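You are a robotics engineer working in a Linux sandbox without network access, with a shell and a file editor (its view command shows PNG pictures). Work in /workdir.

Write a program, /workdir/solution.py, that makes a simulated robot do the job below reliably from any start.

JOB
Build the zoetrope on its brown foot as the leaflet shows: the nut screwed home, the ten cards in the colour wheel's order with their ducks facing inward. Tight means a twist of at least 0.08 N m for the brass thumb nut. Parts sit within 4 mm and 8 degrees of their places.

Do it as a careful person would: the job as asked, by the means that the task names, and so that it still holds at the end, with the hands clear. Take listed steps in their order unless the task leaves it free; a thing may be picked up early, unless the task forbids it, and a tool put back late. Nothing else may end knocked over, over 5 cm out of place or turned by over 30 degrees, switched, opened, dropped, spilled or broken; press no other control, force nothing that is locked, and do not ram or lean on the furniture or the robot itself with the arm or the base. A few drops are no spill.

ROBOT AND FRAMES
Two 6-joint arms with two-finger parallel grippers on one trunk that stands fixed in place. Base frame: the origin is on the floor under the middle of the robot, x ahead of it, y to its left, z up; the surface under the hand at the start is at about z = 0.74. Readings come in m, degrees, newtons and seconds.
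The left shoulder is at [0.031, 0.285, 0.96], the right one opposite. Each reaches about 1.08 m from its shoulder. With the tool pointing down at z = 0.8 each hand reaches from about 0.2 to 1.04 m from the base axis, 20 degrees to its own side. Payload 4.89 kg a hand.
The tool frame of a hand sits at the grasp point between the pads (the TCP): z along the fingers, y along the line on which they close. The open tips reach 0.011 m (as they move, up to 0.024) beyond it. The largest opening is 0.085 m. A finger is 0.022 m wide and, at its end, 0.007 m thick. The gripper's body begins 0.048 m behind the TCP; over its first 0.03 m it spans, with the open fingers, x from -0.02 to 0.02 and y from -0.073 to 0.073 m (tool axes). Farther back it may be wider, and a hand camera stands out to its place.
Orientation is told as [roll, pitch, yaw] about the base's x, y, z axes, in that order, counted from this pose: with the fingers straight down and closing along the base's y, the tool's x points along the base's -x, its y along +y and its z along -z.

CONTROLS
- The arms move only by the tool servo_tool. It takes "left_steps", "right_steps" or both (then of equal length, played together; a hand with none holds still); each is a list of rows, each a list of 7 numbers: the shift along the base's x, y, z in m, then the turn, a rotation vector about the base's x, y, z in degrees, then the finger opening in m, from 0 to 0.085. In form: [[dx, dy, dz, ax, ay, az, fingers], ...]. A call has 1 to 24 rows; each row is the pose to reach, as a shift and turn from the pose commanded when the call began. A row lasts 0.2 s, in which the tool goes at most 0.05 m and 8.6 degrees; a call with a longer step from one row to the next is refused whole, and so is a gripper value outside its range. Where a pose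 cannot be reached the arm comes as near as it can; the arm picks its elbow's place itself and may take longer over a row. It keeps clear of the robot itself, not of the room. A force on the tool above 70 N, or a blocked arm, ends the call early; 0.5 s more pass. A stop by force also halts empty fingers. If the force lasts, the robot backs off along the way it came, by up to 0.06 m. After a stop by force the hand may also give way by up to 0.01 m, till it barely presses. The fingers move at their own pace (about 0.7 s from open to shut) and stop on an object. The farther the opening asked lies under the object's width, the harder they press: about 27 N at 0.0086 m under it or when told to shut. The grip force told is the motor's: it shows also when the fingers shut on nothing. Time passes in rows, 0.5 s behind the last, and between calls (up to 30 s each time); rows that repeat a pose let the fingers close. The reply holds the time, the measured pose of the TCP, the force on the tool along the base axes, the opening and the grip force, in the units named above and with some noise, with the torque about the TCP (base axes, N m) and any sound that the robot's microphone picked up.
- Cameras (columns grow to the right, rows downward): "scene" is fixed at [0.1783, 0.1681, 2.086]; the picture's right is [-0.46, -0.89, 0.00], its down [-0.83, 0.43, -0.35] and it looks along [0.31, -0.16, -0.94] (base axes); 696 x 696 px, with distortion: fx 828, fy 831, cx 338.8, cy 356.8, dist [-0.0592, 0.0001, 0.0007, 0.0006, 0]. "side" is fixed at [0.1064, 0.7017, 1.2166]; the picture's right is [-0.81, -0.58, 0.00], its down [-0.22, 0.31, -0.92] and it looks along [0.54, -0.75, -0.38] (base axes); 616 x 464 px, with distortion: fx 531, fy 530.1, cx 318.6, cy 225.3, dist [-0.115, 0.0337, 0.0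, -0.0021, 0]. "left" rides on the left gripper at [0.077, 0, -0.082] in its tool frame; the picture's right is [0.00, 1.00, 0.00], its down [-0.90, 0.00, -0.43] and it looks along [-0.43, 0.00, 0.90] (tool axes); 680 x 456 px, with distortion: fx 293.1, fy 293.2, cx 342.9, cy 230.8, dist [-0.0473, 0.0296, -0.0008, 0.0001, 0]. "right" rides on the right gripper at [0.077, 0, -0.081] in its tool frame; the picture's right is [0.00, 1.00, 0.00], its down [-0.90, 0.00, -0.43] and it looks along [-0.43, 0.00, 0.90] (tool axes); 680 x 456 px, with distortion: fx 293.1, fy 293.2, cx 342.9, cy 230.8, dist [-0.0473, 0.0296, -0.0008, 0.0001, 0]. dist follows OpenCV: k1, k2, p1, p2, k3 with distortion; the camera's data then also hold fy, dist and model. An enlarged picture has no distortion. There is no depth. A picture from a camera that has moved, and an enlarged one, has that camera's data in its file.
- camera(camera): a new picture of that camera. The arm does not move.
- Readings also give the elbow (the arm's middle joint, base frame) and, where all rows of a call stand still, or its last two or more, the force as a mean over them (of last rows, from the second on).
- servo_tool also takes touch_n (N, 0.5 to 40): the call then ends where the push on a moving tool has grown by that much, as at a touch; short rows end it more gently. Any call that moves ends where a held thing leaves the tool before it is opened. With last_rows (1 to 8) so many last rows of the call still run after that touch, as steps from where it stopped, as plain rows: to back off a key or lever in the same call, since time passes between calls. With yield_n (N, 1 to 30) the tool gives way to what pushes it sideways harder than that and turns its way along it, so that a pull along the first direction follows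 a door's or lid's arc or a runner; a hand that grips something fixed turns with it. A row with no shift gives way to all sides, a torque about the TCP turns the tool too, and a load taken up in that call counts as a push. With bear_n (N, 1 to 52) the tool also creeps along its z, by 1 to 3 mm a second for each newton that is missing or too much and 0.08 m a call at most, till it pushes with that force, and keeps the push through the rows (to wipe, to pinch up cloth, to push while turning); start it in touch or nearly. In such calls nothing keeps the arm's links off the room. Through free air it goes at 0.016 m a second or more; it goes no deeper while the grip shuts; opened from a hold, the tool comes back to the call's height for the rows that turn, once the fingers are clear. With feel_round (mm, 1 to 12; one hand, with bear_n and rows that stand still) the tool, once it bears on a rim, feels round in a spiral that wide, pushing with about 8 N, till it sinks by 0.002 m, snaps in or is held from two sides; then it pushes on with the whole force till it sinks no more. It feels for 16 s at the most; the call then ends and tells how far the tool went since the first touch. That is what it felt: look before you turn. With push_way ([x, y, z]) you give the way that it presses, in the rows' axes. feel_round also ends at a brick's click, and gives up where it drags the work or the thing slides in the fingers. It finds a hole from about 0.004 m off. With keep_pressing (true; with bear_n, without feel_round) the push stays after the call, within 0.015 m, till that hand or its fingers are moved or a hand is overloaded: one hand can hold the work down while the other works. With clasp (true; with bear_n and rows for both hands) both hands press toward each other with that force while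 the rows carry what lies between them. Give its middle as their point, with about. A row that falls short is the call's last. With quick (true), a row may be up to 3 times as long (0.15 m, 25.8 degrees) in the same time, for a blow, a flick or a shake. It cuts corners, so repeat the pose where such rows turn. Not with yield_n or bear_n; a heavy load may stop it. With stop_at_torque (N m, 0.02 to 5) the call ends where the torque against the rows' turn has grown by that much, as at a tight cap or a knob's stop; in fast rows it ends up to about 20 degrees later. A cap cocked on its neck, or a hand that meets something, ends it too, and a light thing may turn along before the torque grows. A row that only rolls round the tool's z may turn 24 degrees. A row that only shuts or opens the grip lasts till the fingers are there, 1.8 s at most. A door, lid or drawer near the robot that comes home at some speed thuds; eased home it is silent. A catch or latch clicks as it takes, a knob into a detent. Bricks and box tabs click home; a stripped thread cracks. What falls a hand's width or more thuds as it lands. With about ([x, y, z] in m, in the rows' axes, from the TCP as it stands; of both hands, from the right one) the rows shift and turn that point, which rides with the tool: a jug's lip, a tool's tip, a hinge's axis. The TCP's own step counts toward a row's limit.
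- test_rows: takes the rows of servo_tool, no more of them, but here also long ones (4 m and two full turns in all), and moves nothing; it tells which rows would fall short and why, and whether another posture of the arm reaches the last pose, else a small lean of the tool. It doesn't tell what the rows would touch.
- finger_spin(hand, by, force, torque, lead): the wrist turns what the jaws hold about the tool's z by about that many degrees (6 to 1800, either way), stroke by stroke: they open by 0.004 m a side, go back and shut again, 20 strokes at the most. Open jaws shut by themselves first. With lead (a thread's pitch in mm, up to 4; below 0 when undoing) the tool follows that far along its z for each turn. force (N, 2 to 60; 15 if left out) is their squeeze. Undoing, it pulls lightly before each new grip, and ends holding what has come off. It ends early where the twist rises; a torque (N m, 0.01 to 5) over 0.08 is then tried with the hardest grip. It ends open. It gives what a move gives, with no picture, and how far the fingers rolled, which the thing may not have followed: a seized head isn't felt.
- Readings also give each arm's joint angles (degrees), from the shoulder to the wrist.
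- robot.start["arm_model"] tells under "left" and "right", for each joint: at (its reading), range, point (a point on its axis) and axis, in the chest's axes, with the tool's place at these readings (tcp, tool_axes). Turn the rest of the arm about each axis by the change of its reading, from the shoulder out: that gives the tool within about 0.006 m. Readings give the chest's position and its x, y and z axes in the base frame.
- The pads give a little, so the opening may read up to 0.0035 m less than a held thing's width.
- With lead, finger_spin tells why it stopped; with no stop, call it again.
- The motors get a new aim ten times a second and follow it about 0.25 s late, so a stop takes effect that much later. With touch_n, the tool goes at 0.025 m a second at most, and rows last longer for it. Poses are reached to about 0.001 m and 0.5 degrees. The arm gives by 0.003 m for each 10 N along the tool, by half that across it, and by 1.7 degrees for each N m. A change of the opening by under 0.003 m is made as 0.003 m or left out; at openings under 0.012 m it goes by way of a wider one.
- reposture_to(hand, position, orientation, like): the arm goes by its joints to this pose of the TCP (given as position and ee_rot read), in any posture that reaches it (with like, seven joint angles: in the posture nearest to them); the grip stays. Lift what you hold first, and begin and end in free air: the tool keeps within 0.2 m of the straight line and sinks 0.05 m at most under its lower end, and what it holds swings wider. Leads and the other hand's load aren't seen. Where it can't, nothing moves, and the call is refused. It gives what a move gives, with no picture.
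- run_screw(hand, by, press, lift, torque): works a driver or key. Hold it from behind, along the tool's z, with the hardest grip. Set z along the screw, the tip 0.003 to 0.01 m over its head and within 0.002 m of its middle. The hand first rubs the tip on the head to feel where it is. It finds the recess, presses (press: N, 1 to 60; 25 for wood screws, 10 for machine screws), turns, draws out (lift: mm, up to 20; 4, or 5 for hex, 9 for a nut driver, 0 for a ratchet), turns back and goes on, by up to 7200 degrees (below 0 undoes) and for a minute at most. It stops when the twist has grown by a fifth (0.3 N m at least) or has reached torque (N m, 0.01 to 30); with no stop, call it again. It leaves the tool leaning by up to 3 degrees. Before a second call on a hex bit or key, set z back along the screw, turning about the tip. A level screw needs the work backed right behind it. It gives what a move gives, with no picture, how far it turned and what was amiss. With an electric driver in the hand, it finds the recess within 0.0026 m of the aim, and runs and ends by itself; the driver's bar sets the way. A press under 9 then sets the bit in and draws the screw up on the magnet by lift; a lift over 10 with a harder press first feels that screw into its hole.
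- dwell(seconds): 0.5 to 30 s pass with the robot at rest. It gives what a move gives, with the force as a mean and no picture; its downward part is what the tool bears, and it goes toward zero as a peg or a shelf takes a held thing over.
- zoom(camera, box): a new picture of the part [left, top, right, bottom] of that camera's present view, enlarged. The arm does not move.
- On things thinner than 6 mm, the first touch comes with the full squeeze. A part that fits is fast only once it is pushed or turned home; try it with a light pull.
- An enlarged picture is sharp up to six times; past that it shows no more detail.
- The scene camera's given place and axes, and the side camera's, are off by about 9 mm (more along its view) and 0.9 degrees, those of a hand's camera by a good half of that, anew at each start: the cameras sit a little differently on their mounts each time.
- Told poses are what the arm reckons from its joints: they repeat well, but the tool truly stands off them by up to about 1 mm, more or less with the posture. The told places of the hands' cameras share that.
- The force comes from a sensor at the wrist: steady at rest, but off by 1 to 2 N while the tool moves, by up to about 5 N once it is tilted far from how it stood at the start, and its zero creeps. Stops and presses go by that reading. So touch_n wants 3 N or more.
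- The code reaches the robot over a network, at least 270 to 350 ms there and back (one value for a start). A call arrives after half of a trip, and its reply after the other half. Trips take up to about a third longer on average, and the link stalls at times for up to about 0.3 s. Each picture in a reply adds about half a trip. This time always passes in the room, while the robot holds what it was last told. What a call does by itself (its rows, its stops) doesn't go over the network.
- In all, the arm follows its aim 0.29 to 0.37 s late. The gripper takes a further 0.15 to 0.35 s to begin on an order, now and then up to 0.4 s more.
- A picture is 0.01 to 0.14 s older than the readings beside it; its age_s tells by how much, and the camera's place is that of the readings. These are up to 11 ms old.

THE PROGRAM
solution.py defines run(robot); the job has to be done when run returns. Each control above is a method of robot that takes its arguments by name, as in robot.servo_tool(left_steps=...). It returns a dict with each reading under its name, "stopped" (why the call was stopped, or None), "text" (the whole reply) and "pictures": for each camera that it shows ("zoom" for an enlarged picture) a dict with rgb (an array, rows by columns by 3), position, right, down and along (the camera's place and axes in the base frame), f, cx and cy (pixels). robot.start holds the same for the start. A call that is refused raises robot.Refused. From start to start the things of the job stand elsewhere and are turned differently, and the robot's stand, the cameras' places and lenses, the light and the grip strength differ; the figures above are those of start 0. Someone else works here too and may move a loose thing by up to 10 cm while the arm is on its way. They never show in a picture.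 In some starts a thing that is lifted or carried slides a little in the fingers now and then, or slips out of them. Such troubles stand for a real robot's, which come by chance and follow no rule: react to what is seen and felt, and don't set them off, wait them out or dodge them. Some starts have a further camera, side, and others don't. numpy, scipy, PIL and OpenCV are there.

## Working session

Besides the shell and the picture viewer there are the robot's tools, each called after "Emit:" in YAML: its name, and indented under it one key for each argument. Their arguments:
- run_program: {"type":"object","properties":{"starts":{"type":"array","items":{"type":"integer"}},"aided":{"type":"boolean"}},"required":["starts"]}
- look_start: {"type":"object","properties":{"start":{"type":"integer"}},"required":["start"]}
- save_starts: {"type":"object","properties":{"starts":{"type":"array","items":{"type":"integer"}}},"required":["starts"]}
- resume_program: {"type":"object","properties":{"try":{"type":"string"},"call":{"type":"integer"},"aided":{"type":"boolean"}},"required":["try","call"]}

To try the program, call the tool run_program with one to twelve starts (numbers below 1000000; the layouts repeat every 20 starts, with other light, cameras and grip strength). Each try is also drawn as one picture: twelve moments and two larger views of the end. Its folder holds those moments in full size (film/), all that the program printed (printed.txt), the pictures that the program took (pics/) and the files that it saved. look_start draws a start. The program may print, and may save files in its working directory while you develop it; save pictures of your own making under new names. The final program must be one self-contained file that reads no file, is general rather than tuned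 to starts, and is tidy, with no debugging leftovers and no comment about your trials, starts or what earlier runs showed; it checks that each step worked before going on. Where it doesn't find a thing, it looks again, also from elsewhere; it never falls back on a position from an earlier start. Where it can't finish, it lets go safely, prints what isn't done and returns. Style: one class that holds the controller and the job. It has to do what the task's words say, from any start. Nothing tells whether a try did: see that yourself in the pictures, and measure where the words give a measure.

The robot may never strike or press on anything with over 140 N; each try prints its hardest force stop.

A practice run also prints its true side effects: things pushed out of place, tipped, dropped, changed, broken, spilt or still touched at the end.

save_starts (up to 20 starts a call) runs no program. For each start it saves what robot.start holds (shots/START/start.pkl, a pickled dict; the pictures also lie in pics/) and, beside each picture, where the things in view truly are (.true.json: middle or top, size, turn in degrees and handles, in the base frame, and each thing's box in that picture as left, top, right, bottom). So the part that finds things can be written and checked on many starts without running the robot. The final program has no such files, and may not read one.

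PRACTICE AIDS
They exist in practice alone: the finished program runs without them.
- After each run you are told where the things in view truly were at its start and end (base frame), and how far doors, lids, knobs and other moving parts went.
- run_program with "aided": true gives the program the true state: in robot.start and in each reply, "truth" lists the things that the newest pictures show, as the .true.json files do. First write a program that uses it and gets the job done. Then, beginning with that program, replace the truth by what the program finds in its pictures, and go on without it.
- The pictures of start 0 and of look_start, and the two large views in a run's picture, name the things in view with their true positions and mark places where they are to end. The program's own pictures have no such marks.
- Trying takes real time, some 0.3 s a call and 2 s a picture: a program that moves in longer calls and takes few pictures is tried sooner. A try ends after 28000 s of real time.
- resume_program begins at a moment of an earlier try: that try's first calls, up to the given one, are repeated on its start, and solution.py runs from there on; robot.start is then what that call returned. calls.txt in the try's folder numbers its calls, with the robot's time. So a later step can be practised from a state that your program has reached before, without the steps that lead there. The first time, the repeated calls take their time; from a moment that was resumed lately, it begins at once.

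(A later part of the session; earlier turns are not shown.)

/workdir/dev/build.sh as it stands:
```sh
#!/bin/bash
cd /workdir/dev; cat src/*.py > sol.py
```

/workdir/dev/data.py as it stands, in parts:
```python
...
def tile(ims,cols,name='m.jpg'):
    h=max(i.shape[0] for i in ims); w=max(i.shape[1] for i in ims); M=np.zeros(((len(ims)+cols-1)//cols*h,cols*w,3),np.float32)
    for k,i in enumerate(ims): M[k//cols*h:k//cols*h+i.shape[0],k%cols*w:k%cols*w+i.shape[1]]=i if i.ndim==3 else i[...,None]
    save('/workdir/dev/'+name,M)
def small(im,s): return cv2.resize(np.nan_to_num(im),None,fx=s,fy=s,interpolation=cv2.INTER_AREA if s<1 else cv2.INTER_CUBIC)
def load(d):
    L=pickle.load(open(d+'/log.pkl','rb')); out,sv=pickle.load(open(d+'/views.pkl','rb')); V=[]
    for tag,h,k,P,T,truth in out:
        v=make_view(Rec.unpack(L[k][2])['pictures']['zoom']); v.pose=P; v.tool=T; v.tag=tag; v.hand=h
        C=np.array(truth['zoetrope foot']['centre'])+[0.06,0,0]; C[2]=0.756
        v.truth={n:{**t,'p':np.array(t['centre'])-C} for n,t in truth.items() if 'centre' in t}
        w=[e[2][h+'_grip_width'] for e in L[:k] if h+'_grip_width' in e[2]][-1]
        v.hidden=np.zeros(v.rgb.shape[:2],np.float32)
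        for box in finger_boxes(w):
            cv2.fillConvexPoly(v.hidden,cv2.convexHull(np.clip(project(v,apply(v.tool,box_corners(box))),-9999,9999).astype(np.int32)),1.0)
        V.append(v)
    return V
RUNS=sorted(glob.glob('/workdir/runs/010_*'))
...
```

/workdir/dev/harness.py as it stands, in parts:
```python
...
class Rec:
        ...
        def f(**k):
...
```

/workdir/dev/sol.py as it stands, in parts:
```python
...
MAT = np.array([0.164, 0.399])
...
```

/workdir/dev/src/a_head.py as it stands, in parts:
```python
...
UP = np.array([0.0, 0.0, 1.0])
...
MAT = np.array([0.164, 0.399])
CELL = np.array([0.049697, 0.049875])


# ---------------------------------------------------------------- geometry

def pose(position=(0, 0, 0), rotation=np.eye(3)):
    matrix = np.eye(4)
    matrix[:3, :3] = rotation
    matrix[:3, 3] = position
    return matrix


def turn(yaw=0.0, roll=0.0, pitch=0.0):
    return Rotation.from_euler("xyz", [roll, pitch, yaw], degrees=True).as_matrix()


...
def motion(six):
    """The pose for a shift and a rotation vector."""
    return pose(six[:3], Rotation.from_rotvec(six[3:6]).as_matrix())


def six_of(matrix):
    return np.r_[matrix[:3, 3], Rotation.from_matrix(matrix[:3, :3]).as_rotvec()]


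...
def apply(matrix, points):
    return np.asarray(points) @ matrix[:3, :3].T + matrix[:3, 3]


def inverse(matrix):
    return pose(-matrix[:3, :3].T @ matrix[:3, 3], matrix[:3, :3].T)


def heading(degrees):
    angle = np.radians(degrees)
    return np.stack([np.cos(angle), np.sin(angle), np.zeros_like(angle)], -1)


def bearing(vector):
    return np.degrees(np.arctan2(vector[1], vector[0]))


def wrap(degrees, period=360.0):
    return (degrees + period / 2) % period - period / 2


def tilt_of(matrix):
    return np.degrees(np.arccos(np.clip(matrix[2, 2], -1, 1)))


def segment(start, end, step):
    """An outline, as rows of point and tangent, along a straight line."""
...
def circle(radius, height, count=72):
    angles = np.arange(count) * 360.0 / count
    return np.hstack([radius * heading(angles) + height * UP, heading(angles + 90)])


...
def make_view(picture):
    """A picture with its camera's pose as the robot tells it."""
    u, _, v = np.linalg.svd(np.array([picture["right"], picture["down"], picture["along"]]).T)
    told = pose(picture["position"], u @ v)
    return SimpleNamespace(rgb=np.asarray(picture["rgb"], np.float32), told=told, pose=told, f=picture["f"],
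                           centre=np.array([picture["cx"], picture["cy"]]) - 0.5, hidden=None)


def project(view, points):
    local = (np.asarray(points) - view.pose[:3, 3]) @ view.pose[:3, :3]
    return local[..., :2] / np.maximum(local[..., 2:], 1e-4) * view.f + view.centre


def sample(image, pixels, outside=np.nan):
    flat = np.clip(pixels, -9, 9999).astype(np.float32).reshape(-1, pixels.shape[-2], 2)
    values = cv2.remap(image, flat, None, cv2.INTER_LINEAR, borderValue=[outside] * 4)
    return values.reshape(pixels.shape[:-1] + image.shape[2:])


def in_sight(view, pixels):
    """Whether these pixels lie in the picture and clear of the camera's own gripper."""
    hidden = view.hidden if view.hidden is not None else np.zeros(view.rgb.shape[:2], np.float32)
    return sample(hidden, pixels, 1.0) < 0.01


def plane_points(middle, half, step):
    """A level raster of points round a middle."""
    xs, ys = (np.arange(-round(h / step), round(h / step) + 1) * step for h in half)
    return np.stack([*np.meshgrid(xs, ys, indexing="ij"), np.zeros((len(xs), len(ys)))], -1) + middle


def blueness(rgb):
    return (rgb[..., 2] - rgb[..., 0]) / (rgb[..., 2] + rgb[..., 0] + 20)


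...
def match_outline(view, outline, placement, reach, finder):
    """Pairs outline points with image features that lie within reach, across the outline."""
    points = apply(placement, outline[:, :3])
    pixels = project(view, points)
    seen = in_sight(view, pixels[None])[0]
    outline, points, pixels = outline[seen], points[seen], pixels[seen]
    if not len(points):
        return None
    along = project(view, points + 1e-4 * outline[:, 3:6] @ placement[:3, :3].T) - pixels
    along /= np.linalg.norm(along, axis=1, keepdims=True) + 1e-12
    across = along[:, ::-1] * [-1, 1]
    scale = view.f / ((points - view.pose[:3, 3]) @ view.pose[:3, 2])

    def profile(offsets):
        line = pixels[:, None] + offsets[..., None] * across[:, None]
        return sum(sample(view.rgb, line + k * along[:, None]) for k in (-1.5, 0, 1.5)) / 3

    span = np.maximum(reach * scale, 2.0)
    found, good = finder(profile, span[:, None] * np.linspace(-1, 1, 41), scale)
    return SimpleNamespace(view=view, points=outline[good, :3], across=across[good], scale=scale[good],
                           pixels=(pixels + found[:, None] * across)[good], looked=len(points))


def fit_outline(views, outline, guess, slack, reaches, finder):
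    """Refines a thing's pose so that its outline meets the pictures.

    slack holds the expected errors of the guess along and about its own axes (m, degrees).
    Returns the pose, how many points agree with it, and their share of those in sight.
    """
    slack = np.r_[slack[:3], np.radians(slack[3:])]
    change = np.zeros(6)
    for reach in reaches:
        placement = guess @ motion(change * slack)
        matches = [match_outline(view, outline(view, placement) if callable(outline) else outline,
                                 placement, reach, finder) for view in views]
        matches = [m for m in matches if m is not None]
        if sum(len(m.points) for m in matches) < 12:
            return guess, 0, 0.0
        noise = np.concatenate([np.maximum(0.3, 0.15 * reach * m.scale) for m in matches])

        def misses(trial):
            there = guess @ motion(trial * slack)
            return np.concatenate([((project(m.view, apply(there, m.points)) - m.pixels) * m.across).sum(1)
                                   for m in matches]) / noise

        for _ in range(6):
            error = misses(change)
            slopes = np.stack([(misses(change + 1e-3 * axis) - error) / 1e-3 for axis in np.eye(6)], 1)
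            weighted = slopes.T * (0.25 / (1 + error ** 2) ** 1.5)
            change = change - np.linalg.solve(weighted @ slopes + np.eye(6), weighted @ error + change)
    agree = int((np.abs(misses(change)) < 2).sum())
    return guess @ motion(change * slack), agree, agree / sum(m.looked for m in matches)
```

View /workdir/dev/m.jpg

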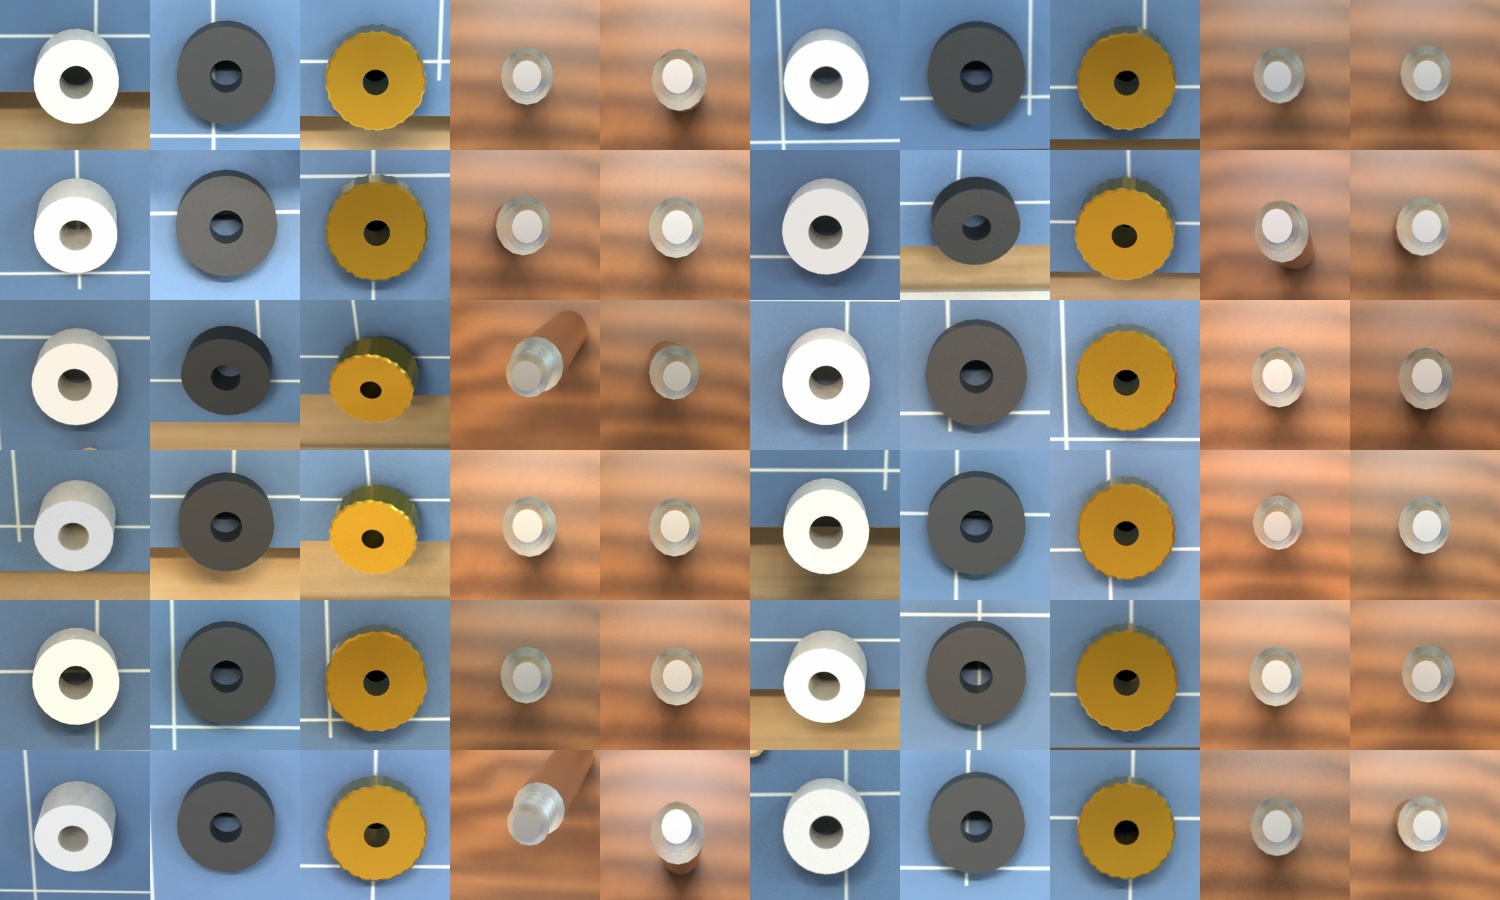

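View /workdir/dev/m2.jpg

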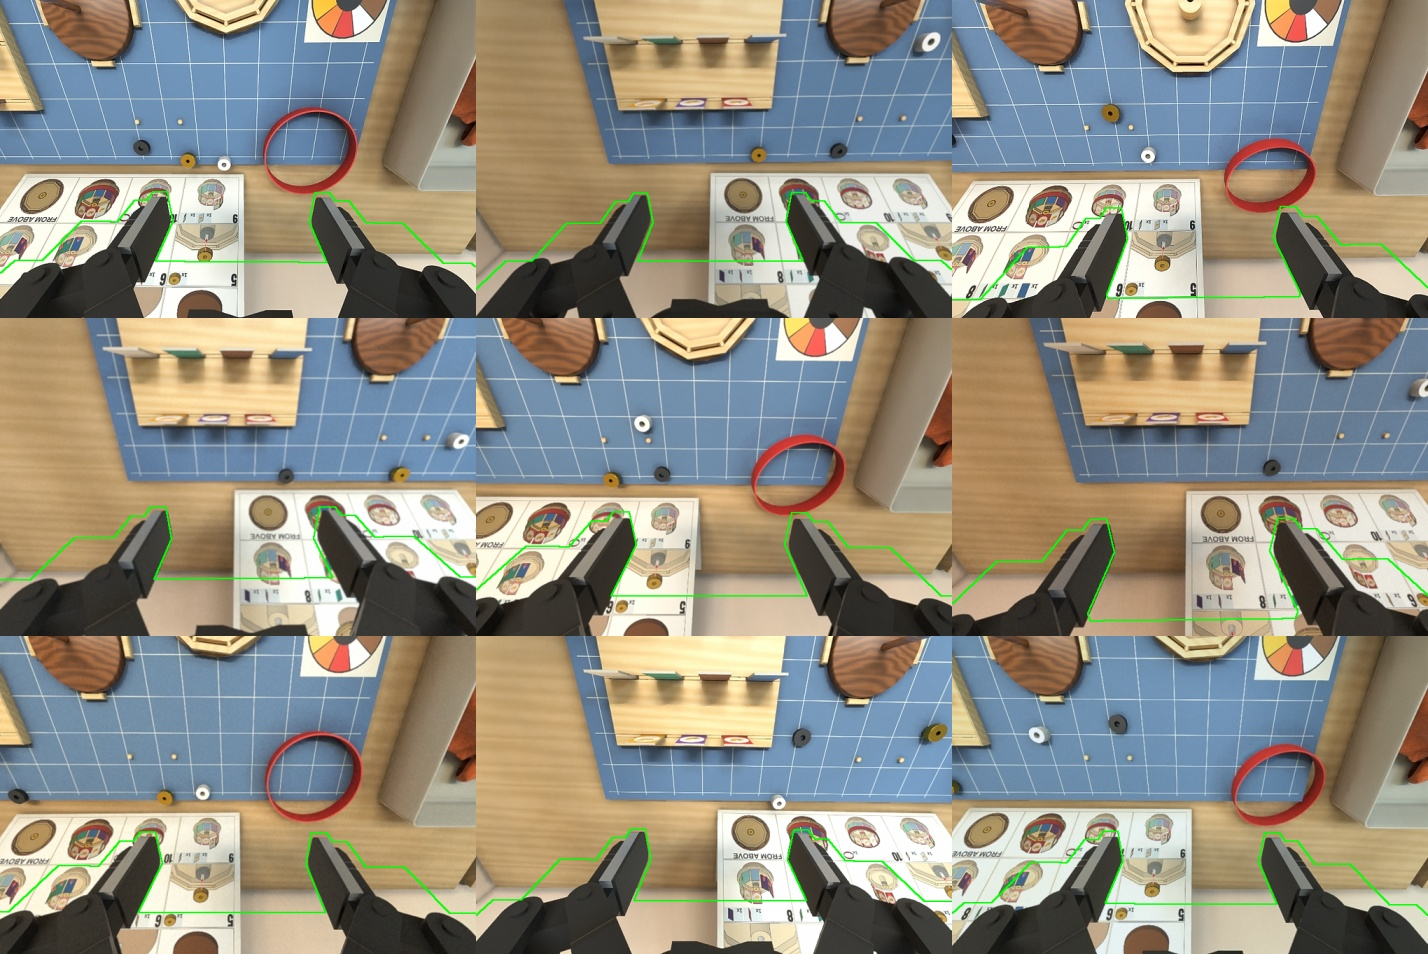

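```bash
cd /workdir/dev; cat > t15.py <<'E'
from data import *
def matcol(v):
    p=plane_points(np.zeros(3),MAT,0.005); u=project(v,p); c=sample(v.rgb,u,0.0)[in_sight(v,u)]; c=c[blueness(c)>0.1]; return np.median(c,0)
R={}
for d in RUNS:
    for v in load(d):
        if 'zoom' in v.tag: continue
        m=matcol(v); R.setdefault('mat',[]).append(np.r_[m,blueness(m),0,0])
        for n,r,z in (('bearing bead',.0077,.014),('thick washer',.0087,.008),('brass thumb nut',.008,.014),('drum band',.0738,.012),('zoetrope foot',.04,.026),('drum disc',.035,.005)):
            if v.tag not in (n,'survey'): continue
            if n=='drum band' and (v.truth[n]['tilt'] or v.tag!=n): continue
            u=project(v,v.truth[n]['p']*[1,1,0]+circle(r,z)[:,:3])
            if in_sight(v,u[None]).all():
                c=np.median(sample(v.rgb,u[None])[0],0); q=np.log((c+8)/(m+8)*[0.55,0.75,1.0]); R.setdefault(n,[]).append(np.r_[c,q[1],q[0]-q[1],q[2]-q[1]])
for n,a in R.items():
    a=np.array(a); print(n,len(a)); print(np.percentile(a,[0,10,50,90,100],axis=0).round(2))
ims=[]
for d in RUNS[:12]:
    V=load(d); ims+=[small(v.rgb,0.5) for v in V if v.tag in('drum band zoom','drum disc zoom')]
tile(ims,5)
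E
python t15.py
```

```text
mat 132
[[ 84.71 105.46 126.38   0.15   0.     0.  ]
 [102.64 129.15 157.04   0.16   0.     0.  ]
 [116.73 147.62 178.22   0.2    0.     0.  ]
 [133.27 168.05 205.2    0.23   0.     0.  ]
 [153.38 183.99 216.71   0.25   0.     0.  ]]
bearing bead 35
[[231.   232.4  222.8    0.18  -0.14   0.04]
 [239.79 240.42 230.8    0.21  -0.11   0.05]
 [254.22 254.63 248.59   0.28  -0.08   0.08]
 [255.   255.   254.82   0.33  -0.05   0.12]
 [255.   255.   255.     0.35  -0.05   0.15]]
thick washer 34
[[ 57.2   54.13  49.66  -1.01  -0.1    0.03]
 [ 60.95  61.74  58.11  -0.98  -0.09   0.05]
 [ 69.86  69.33  67.32  -0.91  -0.07   0.06]
 [ 81.39  82.69  80.47  -0.84  -0.06   0.07]
 [100.04  96.32  92.5   -0.81  -0.05   0.08]]
brass thumb nut 34
[[123.77  90.35  24.46  -0.57   0.12  -1.06]
 [139.8  104.05  28.    -0.53   0.15  -1.05]
 [160.88 117.8   34.69  -0.45   0.2   -1.02]
 [184.44 136.18  38.53  -0.32   0.24  -0.97]
 [212.09 152.95  43.52  -0.29   0.28  -0.91]]
drum band 7
[[157.97  44.67  41.11  -1.4    0.97  -0.01]
 [159.34  45.49  41.7   -1.35   0.99   0.  ]
 [173.06  52.03  47.22  -1.3    1.01   0.04]
 [187.12  56.17  51.69  -1.27   1.03   0.07]
 [190.06  56.42  51.94  -1.25   1.04   0.08]]
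drum disc 12
[[224.4  208.57 151.88   0.11  -0.13  -0.2 ]
 [227.41 209.53 154.31   0.13  -0.11  -0.2 ]
 [254.64 246.15 196.95   0.15  -0.07  -0.14]
 [254.99 254.53 218.11   0.19   0.01  -0.03]
 [255.   254.81 233.72   0.2    0.02   0.03]]
zoetrope foot 21
[[153.38 107.62  72.3   -0.53   0.24  -0.3 ]
 [157.31 110.72  73.5   -0.52   0.24  -0.27]
 [180.16 125.68  83.5   -0.49   0.26  -0.25]
 [195.41 136.27  91.9   -0.45   0.27  -0.25]
 [207.5  140.29  96.88  -0.43   0.3   -0.24]]
```

View /workdir/dev/m.jpg

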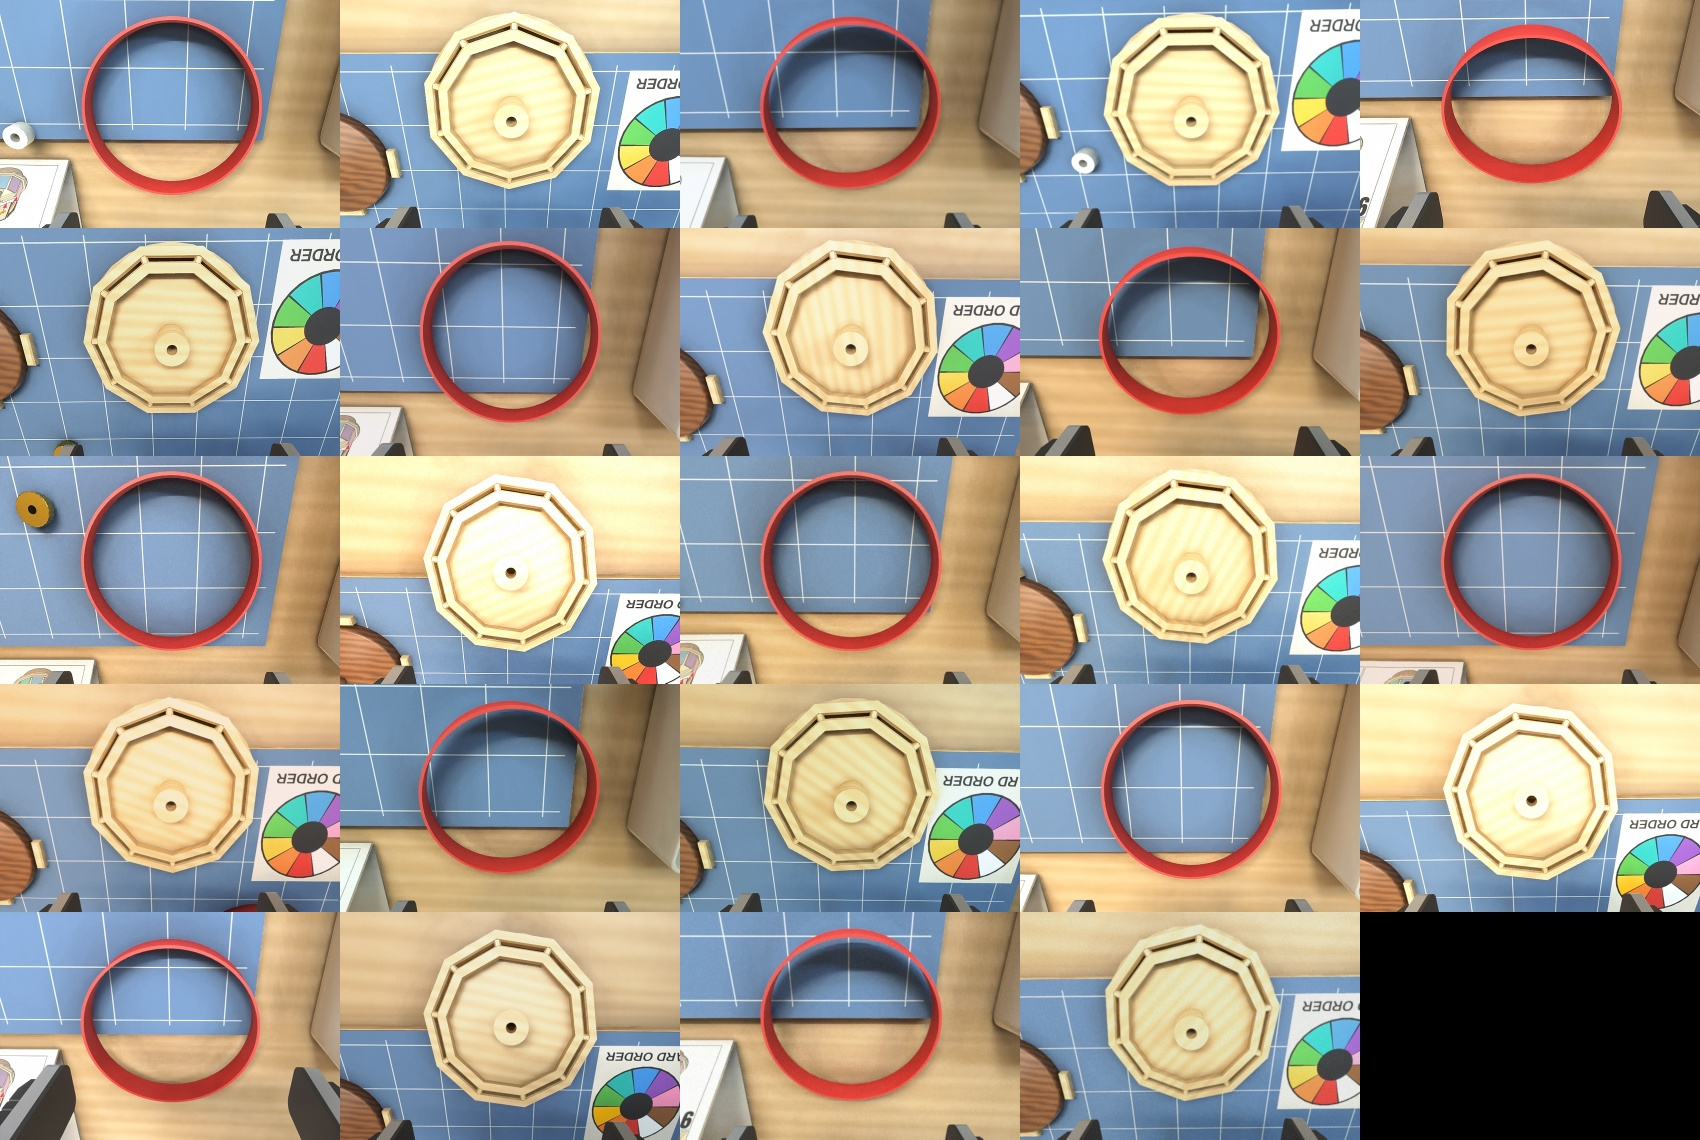

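```bash
cd /workdir/dev; cat > t16.py <<'E'
from data import *
ims=[]
for d in RUNS[::2]:
    V=load(d)
    v=[v for v in V if v.tag=='rack'][0]; ims.append(v.rgb[:340,60:620])
    v=[v for v in V if v.tag=='wheel'][0]; p=plane_points(np.array([-0.09,0.34,0]),(0.085,0.085),0.0005)[::-1,::-1]; ims[-1]=np.hstack([ims[-1],sample(v.rgb,project(v,p),0.)[:340]])
tile(ims,2)
E
python t16.py
```

```text
(no output)
```

View /workdir/dev/m.jpg

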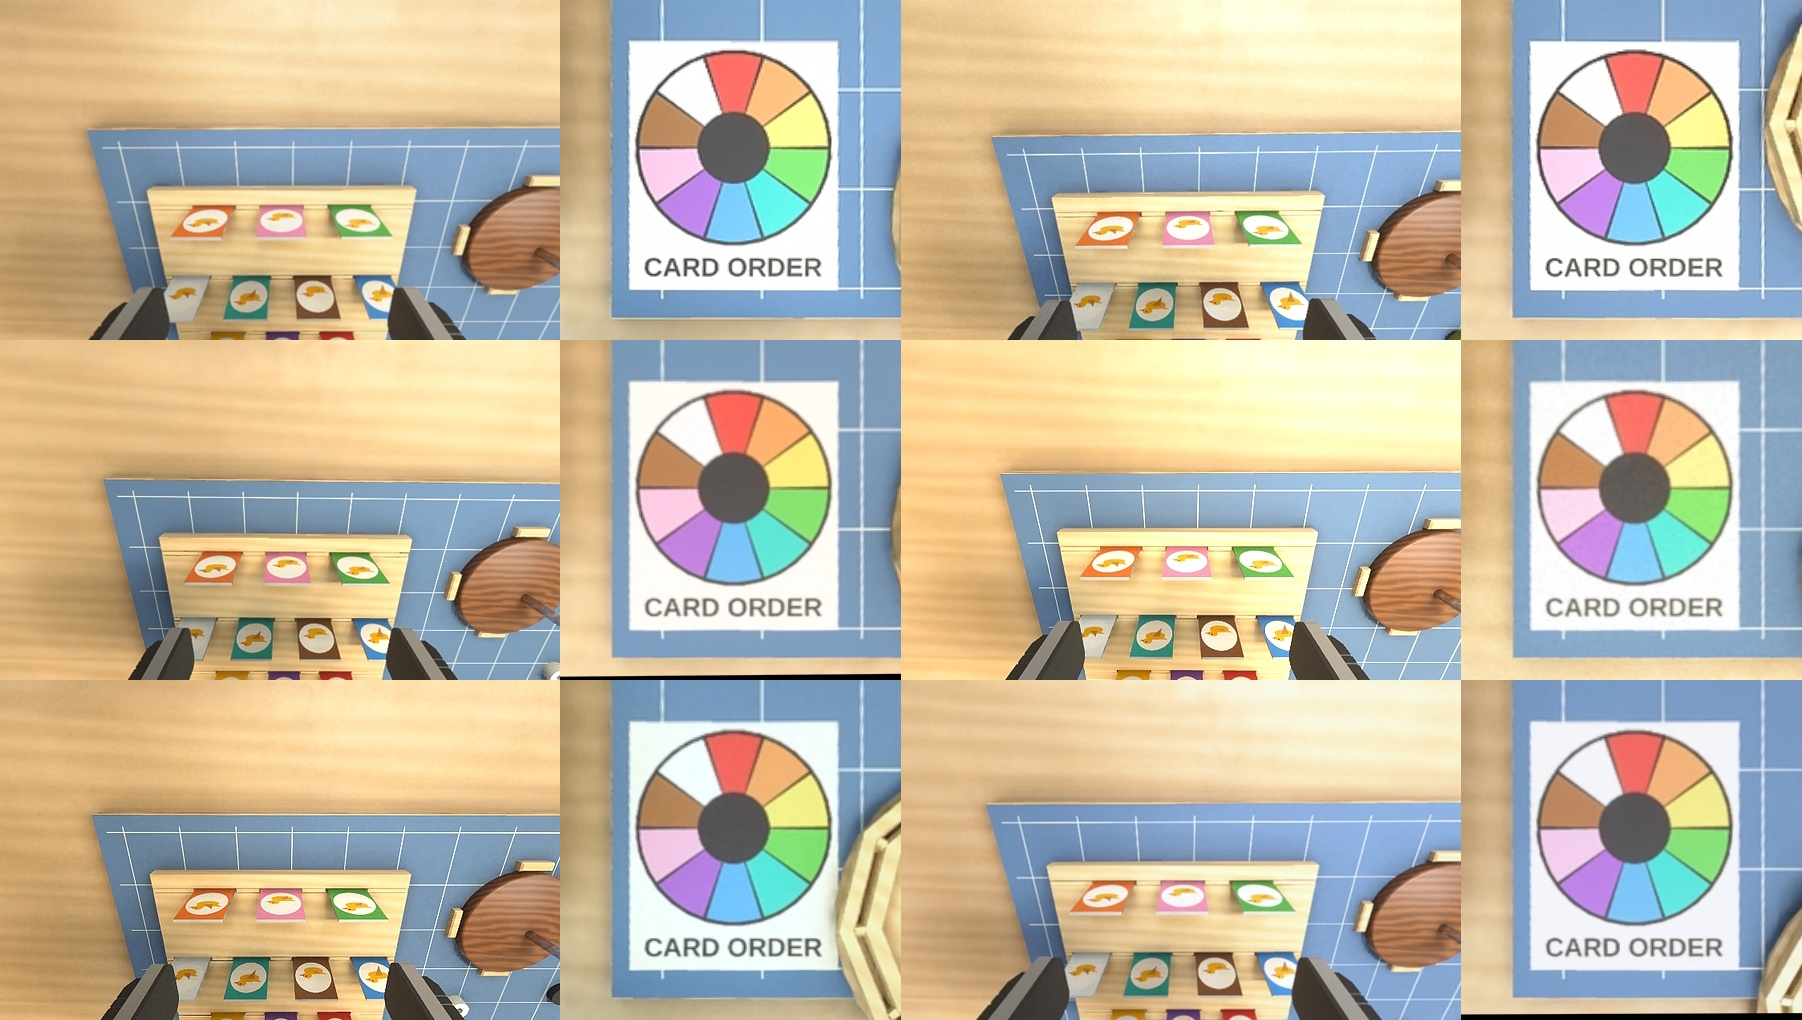

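```bash
cd /workdir/dev; python - <<'E'
import re
s=open('src/a_head.py').read()
s=s.replace('''CELL = np.array([0.049697, 0.049875])
''','''CELL = np.array([0.049697, 0.049875])
MAT_COLOUR = np.array([0.787, 1.0, 1.243])
FOOT_PLACE, FOOT_RADIUS, FOOT_TOP = np.array([-0.06, 0.0, 0.0]), 0.055, 0.026
SHOULDER, TIP = 0.088, 0.101
PARTS = {  # seat: height of its underside when mounted; pinch: height of the fingertips on it
    "bead": SimpleNamespace(radius=0.011, height=0.014, hole=0.0043, seat=0.026, pinch=0.005),
    "disc": SimpleNamespace(radius=0.014, height=0.040, hole=0.0043, seat=0.040, pinch=0.017),
    "washer": SimpleNamespace(radius=0.013, height=0.008, hole=0.0043, seat=0.080, pinch=0.002),
    "nut": SimpleNamespace(radius=0.0128, height=0.014, hole=0.0033, seat=0.089, pinch=0.004),
}
DISC_RADIUS, RIM, SLOT_RADIUS, SLOT_FLOOR = 0.079, 0.015, 0.066, 0.005
BAND_OUTER, BAND_INNER, BAND_HEIGHT = 0.075, 0.0726, 0.024
''')
s=s.replace('''centre=np.array([picture["cx"], picture["cy"]]) - 0.5, hidden=None)''','''centre=np.array([picture["cx"], picture["cy"]]) - 0.5, hidden=None, white=None)''')
open('src/a_head.py','w').write(s)
E
cat > src/a_parts.py <<'E'


# ---------------------------------------------------------------- the parts in pictures

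def white_of(view):
    """The colour that a grey as bright as the mat would have in this view."""
    pixels = project(view, plane_points(np.zeros(3), MAT, 0.005))
    colours = sample(view.rgb, pixels, 0.0)[in_sight(view, pixels)]
    colours = colours[blueness(colours) > 0.08]
    return (np.median(colours, 0) + 8) / MAT_COLOUR if len(colours) > 30 else np.full(3, 150.0)


def tones(view, rgb):
    """Brightness, redness and blueness on a log scale, free of the exposure and the colour cast."""
    level = np.log((rgb + 8) / view.white)
    return level[..., 1], level[..., 0] - level[..., 1], level[..., 2] - level[..., 1]


def ramp(value, zero, one):
    return np.clip((value - zero) / (one - zero), 0, 1)


def likeness(view, rgb, name):
    """How well colours suit a part, from 0 to 1."""
    light, red, blue = tones(view, rgb)
    if name == "bead":
        return ramp(light, 0.1, 0.3) * ramp(np.hypot(red, blue), 0.22, 0.12)
    if name == "washer":
        return ramp(light, -0.15, -0.35) * ramp(np.hypot(red, blue), 0.22, 0.12)
    if name == "nut":
        return ramp(blue, -0.55, -0.8) * ramp(red, 0.65, 0.5)
    if name == "band":
        return ramp(red, 0.45, 0.75) * ramp(blue, -0.4, -0.25)
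    if name == "foot":
        return ramp(red, 0.05, 0.22) * ramp(light, 0.25, 0.1)
    return ramp(light, -0.05, 0.2) * ramp(red - blue, -0.15, -0.02)


def ring_mean(image, inner, outer, step):
    reach = int(outer / step) + 1
    distance = np.hypot(*np.mgrid[-reach:reach + 1, -reach:reach + 1]) * step
    kernel = ((distance >= inner) & (distance <= outer)).astype(np.float32)
    return cv2.filter2D(image.astype(np.float32), -1, kernel / kernel.sum())


def darkness(rgb, size):
    """How much darker than its surroundings each pixel of a thin feature is."""
    green = np.log(rgb[..., 1] + 8)
    return cv2.morphologyEx(green, cv2.MORPH_BLACKHAT, np.ones((size, size), np.uint8))


def score_map(view, name, points, step):
    """How much each point of a level raster looks like the middle of the part's top."""
    pixels = project(view, points)
    seen = in_sight(view, pixels)
    rgb = sample(view.rgb, pixels, 0.0)
    like = likeness(view, rgb, name) * seen
    if name == "band":
        score = 1.5 * (ring_mean(like, 0.070, 0.078, step) - ring_mean(like, 0, 0.05, step))
        return score, ring_mean(seen, 0.07, 0.078, step) > 0.6
    if name == "foot":
        return ring_mean(like, 0, 0.053, step) - ring_mean(like, 0.06, 0.07, step), seen
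    if name == "disc":
        slots = ramp(darkness(rgb, 5), 0.05, 0.3) * seen
        score = 2 * (ring_mean(slots, 0.062, 0.071, step) - ring_mean(slots, 0.02, 0.048, step))
        return score * ring_mean(like, 0, 0.052, step), ring_mean(seen, 0.06, 0.07, step) > 0.7
    part = PARTS[name]
    score = ring_mean(like, part.hole + 0.001, part.radius - 0.001, step)
    score -= ring_mean(like, part.radius + 0.004, part.radius + 0.008, step)
    score -= (0.2 if name == "washer" else 0.6) * ring_mean(like, 0, part.hole - 0.001, step)
    return score, ring_mean(seen, 0, part.radius, step) > 0.95


def candidates(views, name, floor=0.0, middle=(0, 0), half=(0.3, 0.5)):
    """The likeliest places for a part that stands on a floor, best first, each with its score."""
    step = 0.001 if name in ("bead", "washer", "nut") else 0.002
    top = {"band": BAND_HEIGHT / 2, "disc": RIM, "foot": FOOT_TOP}.get(name) or PARTS[name].height
    points = plane_points(np.array([*middle[:2], floor + top]), half, step)
    maps = [score_map(view, name, points, step) for view in views]
    total = sum(np.clip(score, 0, None) ** 2 * seen for score, seen in maps)
    score = np.sqrt(total / np.maximum(sum(seen for _, seen in maps), 1)).astype(np.float32)
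    peaks = np.argwhere((score == cv2.dilate(score, np.ones((25, 25), np.uint8))) & (score > 0.15))
    peaks = sorted(peaks.tolist(), key=lambda peak: -score[peak[0], peak[1]])[:4]
    return [(points[i, j] - top * UP, float(score[i, j])) for i, j in peaks]


def edge_finder(measure=None, least=0.06):
    """Finds the step in each profile: any change of colour, or a fall of the measure from inside to outside."""
    def finder(profile, offsets, scale):
        inside, outside = profile(offsets - 1), profile(offsets + 1)
        if measure is None:
            step = np.linalg.norm(np.log((inside + 30) / (outside + 30)), axis=-1)
        else:
            step = measure(inside) - measure(outside)
        step = np.nan_to_num(step)
        rows = np.arange(len(step))
        best = (step * np.exp(-0.5 * np.linspace(-1, 1, step.shape[1]) ** 2)).argmax(1)
        weight = np.clip(step - 0.6 * step[rows, best, None], 0, None) + 1e-9
        weight *= np.abs(offsets - offsets[rows, best, None]) < 2.5
        good = (step[rows, best] > least) & (best > 0) & (best < step.shape[1] - 1)
        return (weight * offsets).sum(1) / weight.sum(1), good
    return finder


def brightness(rgb):
    return np.log(rgb.mean(-1) + 30)


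def redness(rgb):
    return np.log((rgb[..., 0] + 20) / (rgb[..., 1] + 20))


def reversed_outline(outline):
    return outline * [1, 1, 1, -1, -1, -1]


def wall_faces_camera(view, placement, outline):
    camera = apply(inverse(placement), view.pose[:3, 3])
    return ((camera - outline[:, :3])[:, :2] * outline[:, :2]).sum(1) > 0


def ring_outline(name):
    part = PARTS[name]

    def outline(view, placement):
        circles = [circle(part.radius, part.height), circle(part.hole, part.height, 36)]
        if name in ("bead", "washer"):
            base = circle(part.radius, 0)
            circles.append(base[wall_faces_camera(view, placement, base)])
        return np.vstack(circles)
    return outline


def band_outline(view, placement):
    """The edges between the band's red and what lies behind it."""
    outer, inner = circle(BAND_OUTER, 0, 180), reversed_outline(circle(BAND_INNER, 0, 180))
    outer[:, 2] = np.where(wall_faces_camera(view, placement, outer), 0, BAND_HEIGHT)
    inner[:, 2] = np.where(wall_faces_camera(view, placement, inner), BAND_HEIGHT, 0)
    return np.vstack([outer, inner])


def foot_outline(view, placement):
    rim = circle(FOOT_RADIUS, 0, 144)
    rim[:, 2] = np.where(wall_faces_camera(view, placement, rim), 0, FOOT_TOP)
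    return rim


def decagon(apothem, height, half=0.015, step=0.004):
    """The middle stretch of each of ten sides, the first of which faces along x."""
    side = segment((apothem, -half, height), (apothem, half, height), step)
    return np.vstack([np.hstack([side[:, :3] @ turn(36 * k).T, side[:, 3:] @ turn(36 * k).T]) for k in range(10)])


def disc_outline():
    """The edges of the rim's bright top, of the slots below it and of the hub's hole."""
    falling = [decagon(0.075, RIM), decagon(0.0633, RIM), decagon(0.0646, RIM - 0.002)]
    rising = [decagon(0.056, RIM), decagon(0.0687, RIM), decagon(0.0674, RIM - 0.002),
              circle(PARTS["disc"].hole, PARTS["disc"].height, 36)]
    return np.vstack(falling + [reversed_outline(edge) for edge in rising])


def leanings(degrees):
    """No lean, and a lean by each of these angles toward eight sides."""
    return [np.eye(3)] + [Rotation.from_rotvec(angle * heading(way), degrees=True).as_matrix()
                          for angle in degrees for way in range(0, 360, 45)]


def fit_ring(views, name, guess, slack):
    return fit_outline(views, ring_outline(name), guess, slack, (0.003, 0.002, 0.001, 0.0005), edge_finder())


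def fit_band(views, guess, slack):
    return fit_outline(views, band_outline, guess, slack, (0.016, 0.008, 0.004, 0.002, 0.001),
                       edge_finder(redness, 0.12))


def fit_disc(view, guess, slack):
    """The disc's pose: first its turn and lean by the dark slots, then all of it by the edges."""
    scale = view.f / ((guess[:3, 3] - view.pose[:3, 3]) @ view.pose[:3, 2])
    dark = cv2.GaussianBlur(ramp(darkness(view.rgb, int(0.008 * scale) | 1), 0.05, 0.5), (0, 0), 0.0008 * scale)
    slots, dividers = (decagon(SLOT_RADIUS, RIM - 0.002, 0.018)[:, :3],
                       SLOT_RADIUS / np.cos(np.radians(18)) * heading(np.arange(18, 360, 36)) + RIM * UP)

    def score(place):
        return sum(weight * sample(dark, project(view, apply(place, points))[None], 0.0).mean()
                   for weight, points in ((1, slots), (-0.3, dividers)))

    def climb(place):
        for size in (2.0, 1.0, 0.5):
            steps = np.minimum(slack, size * np.array([0.001, 0.001, 0.002, 1.5, 1.5, 1.5]))
            steps = [motion(sign * step) for step in np.diag(np.r_[steps[:3], np.radians(steps[3:])])
                     for sign in (1, -1)]
            for _ in range(8):
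                best = max([place] + [place @ step for step in steps], key=score)
                if best is place:
                    break
                place = best
        return place

    leans = leanings([10] if slack[3] > 4 else [])
    starts = sorted((guess @ pose(rotation=lean @ turn(yaw)) for lean in leans for yaw in range(-18, 18, 4)), key=score)
    rough = max(map(climb, starts[-6:]), key=score)
    level = guess @ pose(rotation=turn(bearing((inverse(guess) @ rough)[:3, 0])))
    return fit_outline([view], disc_outline(), level, slack, (0.0015, 0.001, 0.0006, 0.0006),
                       edge_finder(brightness, 0.02), start=rough)
E
python - <<'E'
s=open('src/a_head.py').read()
s=s.replace("def fit_outline(views, outline, guess, slack, reaches, finder):","def fit_outline(views, outline, guess, slack, reaches, finder, start=None):")
s=s.replace("    change = np.zeros(6)\n    for reach","    change = np.zeros(6) if start is None else six_of(inverse(guess) @ start) / slack\n    for reach")
s=s.replace("across = along[:, ::-1] * [-1, 1]","across = along[:, ::-1] * [-1, 1]")
open('src/a_head.py','w').write(s)
s=open('data.py').read()
s=s.replace("        V.append(v)\n","        v.white=V[-1].white if 'zoom' in tag else white_of(v)\n        V.append(v)\n")
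open('data.py','w').write(s)
E
./build.sh; cat > t17.py <<'E'
from data import *
import time
N={'bead':'bearing bead','washer':'thick washer','nut':'brass thumb nut','band':'drum band','disc':'drum disc','foot':'zoetrope foot'}
for d in RUNS:
    V=load(d); S=[v for v in V if v.tag in('survey','wheel','rack')]; o=d[-3:]; t=time.time()
    for n,tn in N.items():
        c=candidates(S,n); p=V[0].truth[tn]['p']
        o+=f' | {n} '+' '.join('%.2f(%.0f)'%(s,np.linalg.norm((q-p)[:2])*1000) for q,s in c[:2])
    print(o,'%.1f'%(time.time()-t))
    o='   '
    for n,tn in N.items():
        v,z=[v for v in V if v.tag.startswith(tn)][-2:]; p=v.truth[tn]['p']
        c=candidates([v],n)
        if not c: o+=f' | {n} none'; continue
        g=pose(c[0][0])
        if n=='band': P,a,sh=fit_band([z],g,[.01,.01,.006,8,8,1e-3])
        elif n=='disc': P,a,sh=fit_disc(z,g,[.01,.01,.006,8,8,20])
        elif n=='foot': P,a,sh=fit_outline([v],foot_outline,g,[.005,.005,1e-4,.01,.01,.01],(.006,.003,.001),edge_finder())
        else: P,a,sh=fit_ring([z],n,g,[.003,.003,.003,1,1,1e-3])
        cen=apply(P,[0,0,{'band':.012,'disc':.02,'foot':.0505}.get(n) or PARTS[n].height/2])
        o+=f' | {n} {c[0][1]:.2f} {((cen-p)*1000).round(1)} t{tilt_of(P):.1f} s{sh:.2f}'
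        if n=='disc': o+=' y%.1f'%wrap(bearing(P[:3,0])-18-v.truth[tn]['yaw'],36)
    print(o)
E
python t17.py
```

```text
101 | bead 0.92(1) 0.60(528) | washer 0.79(375) 0.76(1) | nut 0.49(1) 0.32(346) | band 1.27(1) 0.25(140) | disc 0.74(16) 0.25(340) | foot 0.94(19) 0.34(583) 1.3
    | bead 0.96 [ 0.2  0.2 -0. ] t0.0 s0.97 | washer 0.91 [ 0.3  0.2 -0.6] t0.1 s0.96 | nut 0.88 [ 0.2  0.2 -0.2] t0.1 s0.72 | band 1.24 [ 0.4  0.3 -1.5] t0.3 s0.87 | disc 0.94 [ 0.3  0.3 -0.1] t0.1 s0.87 y0.4 | foot 0.87 [ 2.4 -2.9 -0.5] t0.0 s0.29
102 | bead 0.93(1) 0.61(391) | washer 0.80(396) 0.77(1) | nut 0.31(118) 0.29(194) | band 0.81(2) 0.29(133) | disc 0.91(1) 0.16(375) | foot 0.95(20) 0.42(452) 1.3
    | bead 0.93 [0.1 0.2 0.7] t0.2 s0.99 | washer 0.93 [ 0.4  0.2 -0.8] t0.4 s0.96 | nut 0.64 [ 0.5  0.3 -1.1] t0.1 s0.73 | band 1.01 [ 0.7  0.  -1.4] t11.0 s0.83 | disc 0.92 [ 0.3  0.3 -0.6] t0.2 s0.59 y-0.0 | foot 0.91 [ 4.1 -0.7 -0.5] t0.0 s0.22
103 | bead 0.95(1) 0.60(475) | washer 0.80(1) 0.79(570) | nut 0.42(0) 0.34(309) | band 0.81(3) 0.53(123) | disc 0.90(1) 0.24(371) | foot 0.93(20) 0.35(410) 1.2
    | bead 0.96 [0.1 0.3 0. ] t0.1 s0.96 | washer 0.96 [ 0.4  0.4 -0.4] t0.2 s0.96 | nut 0.87 [ 0.2  0.3 -0.2] t0.2 s0.70 | band 0.96 [ 1.1  0.4 -1.5] t11.1 s0.89 | disc 1.00 [ 0.3  0.3 -0.1] t0.1 s0.83 y0.0 | foot 0.87 [ 3.2 -2.4 -0.5] t0.0 s0.31
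104 | bead 0.95(1) 0.59(479) | washer 0.80(515) 0.76(1) | nut 0.42(1) 0.30(312) | band 1.32(2) 0.24(140) | disc 0.69(1) 0.22(419) | foot 0.95(16) 0.35(429) 1.3
    | bead 0.97 [0.2 0.3 0.2] t0.0 s0.99 | washer 0.90 [ 1.   0.5 -1.4] t0.4 s0.97 | nut 0.41 [ 0.   0.3 -0.1] t0.5 s0.64 | band 1.27 [ 0.4  0.2 -1.3] t0.4 s0.88 | disc 0.96 [ 0.2  0.2 -0.3] t0.1 s0.80 y-0.1 | foot 0.90 [ 4.7  0.6 -0.5] t0.0 s0.24
105 | bead 0.93(1) 0.62(420) | washer 0.79(316) 0.78(1) | nut 0.53(1) 0.35(271) | band 0.84(0) 0.29(132) | disc 0.79(16) 0.21(512) | foot 0.93(21) 0.42(460) 1.4
    | bead 0.99 [0.1 0.3 0.3] t0.0 s0.99 | washer 0.82 [ 0.8  0.1 -0.8] t0.2 s0.99 | nut 0.49 [-0.5  0.5  0.2] t0.2 s0.52 | band 1.00 [ 0.7  0.  -0.7] t10.8 s0.83 | disc 0.97 [ 0.2  0.2 -0.3] t0.1 s0.78 y0.1 | foot 0.93 [ 0.   1.9 -0.5] t0.0 s0.17
108 | bead 0.97(1) 0.62(431) | washer 0.80(0) 0.79(461) | nut 0.69(1) 0.33(427) | band 1.22(2) 0.23(142) | disc 0.20(375) 0.19(478) | foot 0.94(19) 0.35(427) 1.4
    | bead 0.99 [0.1 0.3 0.3] t0.2 s0.99 | washer 0.94 [ 0.3  0.3 -0.5] t0.2 s0.94 | nut 0.87 [ 0.4  0.3 -1. ] t0.2 s0.69 | band 1.18 [ 0.4  0.3 -1. ] t0.1 s0.86 | disc 0.81 [0.2 0.3 0. ] t10.7 s0.80 y-0.2 | foot 0.84 [-2.  -2.8 -0.5] t0.0 s0.52
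110 | bead 0.95(0) 0.59(498) | washer 0.79(567) 0.73(1) | nut 0.56(0) 0.33(248) | band 1.32(2) 0.23(141) | disc 0.59(2) 0.20(429) | foot 0.94(16) 0.31(427) 1.3
    | bead 0.96 [-0.   0.2  0.3] t0.0 s0.98 | washer 0.86 [ 0.3  0.3 -0.4] t0.1 s0.97 | nut 0.43 [-0.4  0.5  0.1] t0.3 s0.50 | band 1.19 [ 0.4  0.2 -1.4] t0.5 s0.87 | disc 0.90 [ 0.3  0.3 -0.3] t0.1 s0.75 y-0.3 | foot 0.89 [ 0.2 -2.2 -0.5] t0.0 s0.18
112 | bead 0.76(1) 0.60(323) | washer 0.82(0) 0.79(429) | nut 0.40(1) 0.33(364) | band 1.24(2) 0.23(142) | disc 0.76(16) 0.20(421) | foot 0.88(21) 0.31(426) 1.4
    | bead 0.97 [0.2 0.2 0.2] t0.1 s0.99 | washer 0.95 [ 0.3  0.3 -0.4] t0.2 s0.96 | nut 0.59 [ 0.5  0.2 -0.7] t0.2 s0.69 | band 1.19 [ 0.5  0.3 -1. ] t0.1 s0.85 | disc 0.93 [ 0.3  0.3 -0.2] t0.2 s0.84 y0.4 | foot 0.89 [ 4.4 -0.1 -0.5] t0.0 s0.26
114 | bead 0.98(1) 0.59(300) | washer 0.79(273) 0.77(0) | nut 0.61(0) 0.34(52) | band 0.84(2) 0.28(131) | disc 0.72(1) 0.22(503) | foot 0.95(21) 0.41(455) 1.4
    | bead 0.97 [0.2 0.2 0.1] t0.1 s1.00 | washer 0.92 [ 0.4  0.3 -0.6] t0.2 s0.92 | nut 0.93 [0.  0.3 0.5] t0.2 s0.75 | band 1.01 [ 0.6 -0.5 -0.7] t11.4 s0.95 | disc 0.98 [ 0.3  0.2 -0.4] t0.0 s0.81 y-0.1 | foot 0.93 [ 2.3 -2.8 -0.5] t0.0 s0.29
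116 | bead 0.95(1) 0.61(385) | washer 0.81(0) 0.79(439) | nut 0.41(0) 0.34(291) | band 1.32(1) 0.23(142) | disc 0.33(546) 0.21(579) | foot 0.93(20) 0.38(472) 1.3
    | bead 0.96 [0.1 0.3 0.5] t0.1 s0.97 | washer 0.88 [ 0.4  0.2 -0.4] t0.1 s0.96 | nut 0.74 [ 0.1  0.3 -0.1] t0.2 s0.74 | band 1.13 [ 0.4  0.2 -1.2] t0.3 s0.87 | disc 0.98 [0.4 0.3 0.1] t11.5 s0.79 y0.6 | foot 0.89 [-2.5 -2.3 -0.5] t0.0 s0.41
118 | bead 0.97(0) 0.57(485) | washer 0.92(1) 0.72(243) | nut 0.45(1) 0.33(158) | band 1.29(2) 0.44(150) | disc 0.24(474) 0.15(440) | foot 0.70(16) 0.40(574) 1.3
    | bead 0.98 [0.1 0.3 0.3] t0.1 s0.98 | washer 0.95 [ 0.5  0.2 -0.6] t0.2 s0.97 | nut 0.40 [-0.1  0.2  0.3] t0.1 s0.61 | band 1.22 [ 1.1  0.  -1. ] t0.8 s0.80 | disc 1.03 [ 0.1  0.4 -0.5] t10.8 s0.80 y-0.2 | foot 0.83 [-1.8 -2.4 -0.5] t0.0 s0.42
119 | bead 0.97(1) 0.60(459) | washer 0.80(421) 0.76(1) | nut 0.34(2) 0.32(159) | band 0.77(4) 0.39(134) | disc 0.67(1) 0.19(429) | foot 0.93(20) 0.46(447) 1.3
    | bead 0.98 [0.1 0.3 0.7] t0.1 s0.97 | washer 0.88 [ 0.4  0.3 -0.8] t0.2 s0.94 | nut 0.49 [ 0.4  0.2 -1.1] t0.2 s0.72 | band 1.01 [ 1.   0.1 -1.7] t11.7 s0.85 | disc 0.86 [ 0.3  0.2 -0.6] t0.1 s0.66 y0.4 | foot 0.91 [-0.9  0.3 -0.5] t0.0 s0.30
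```

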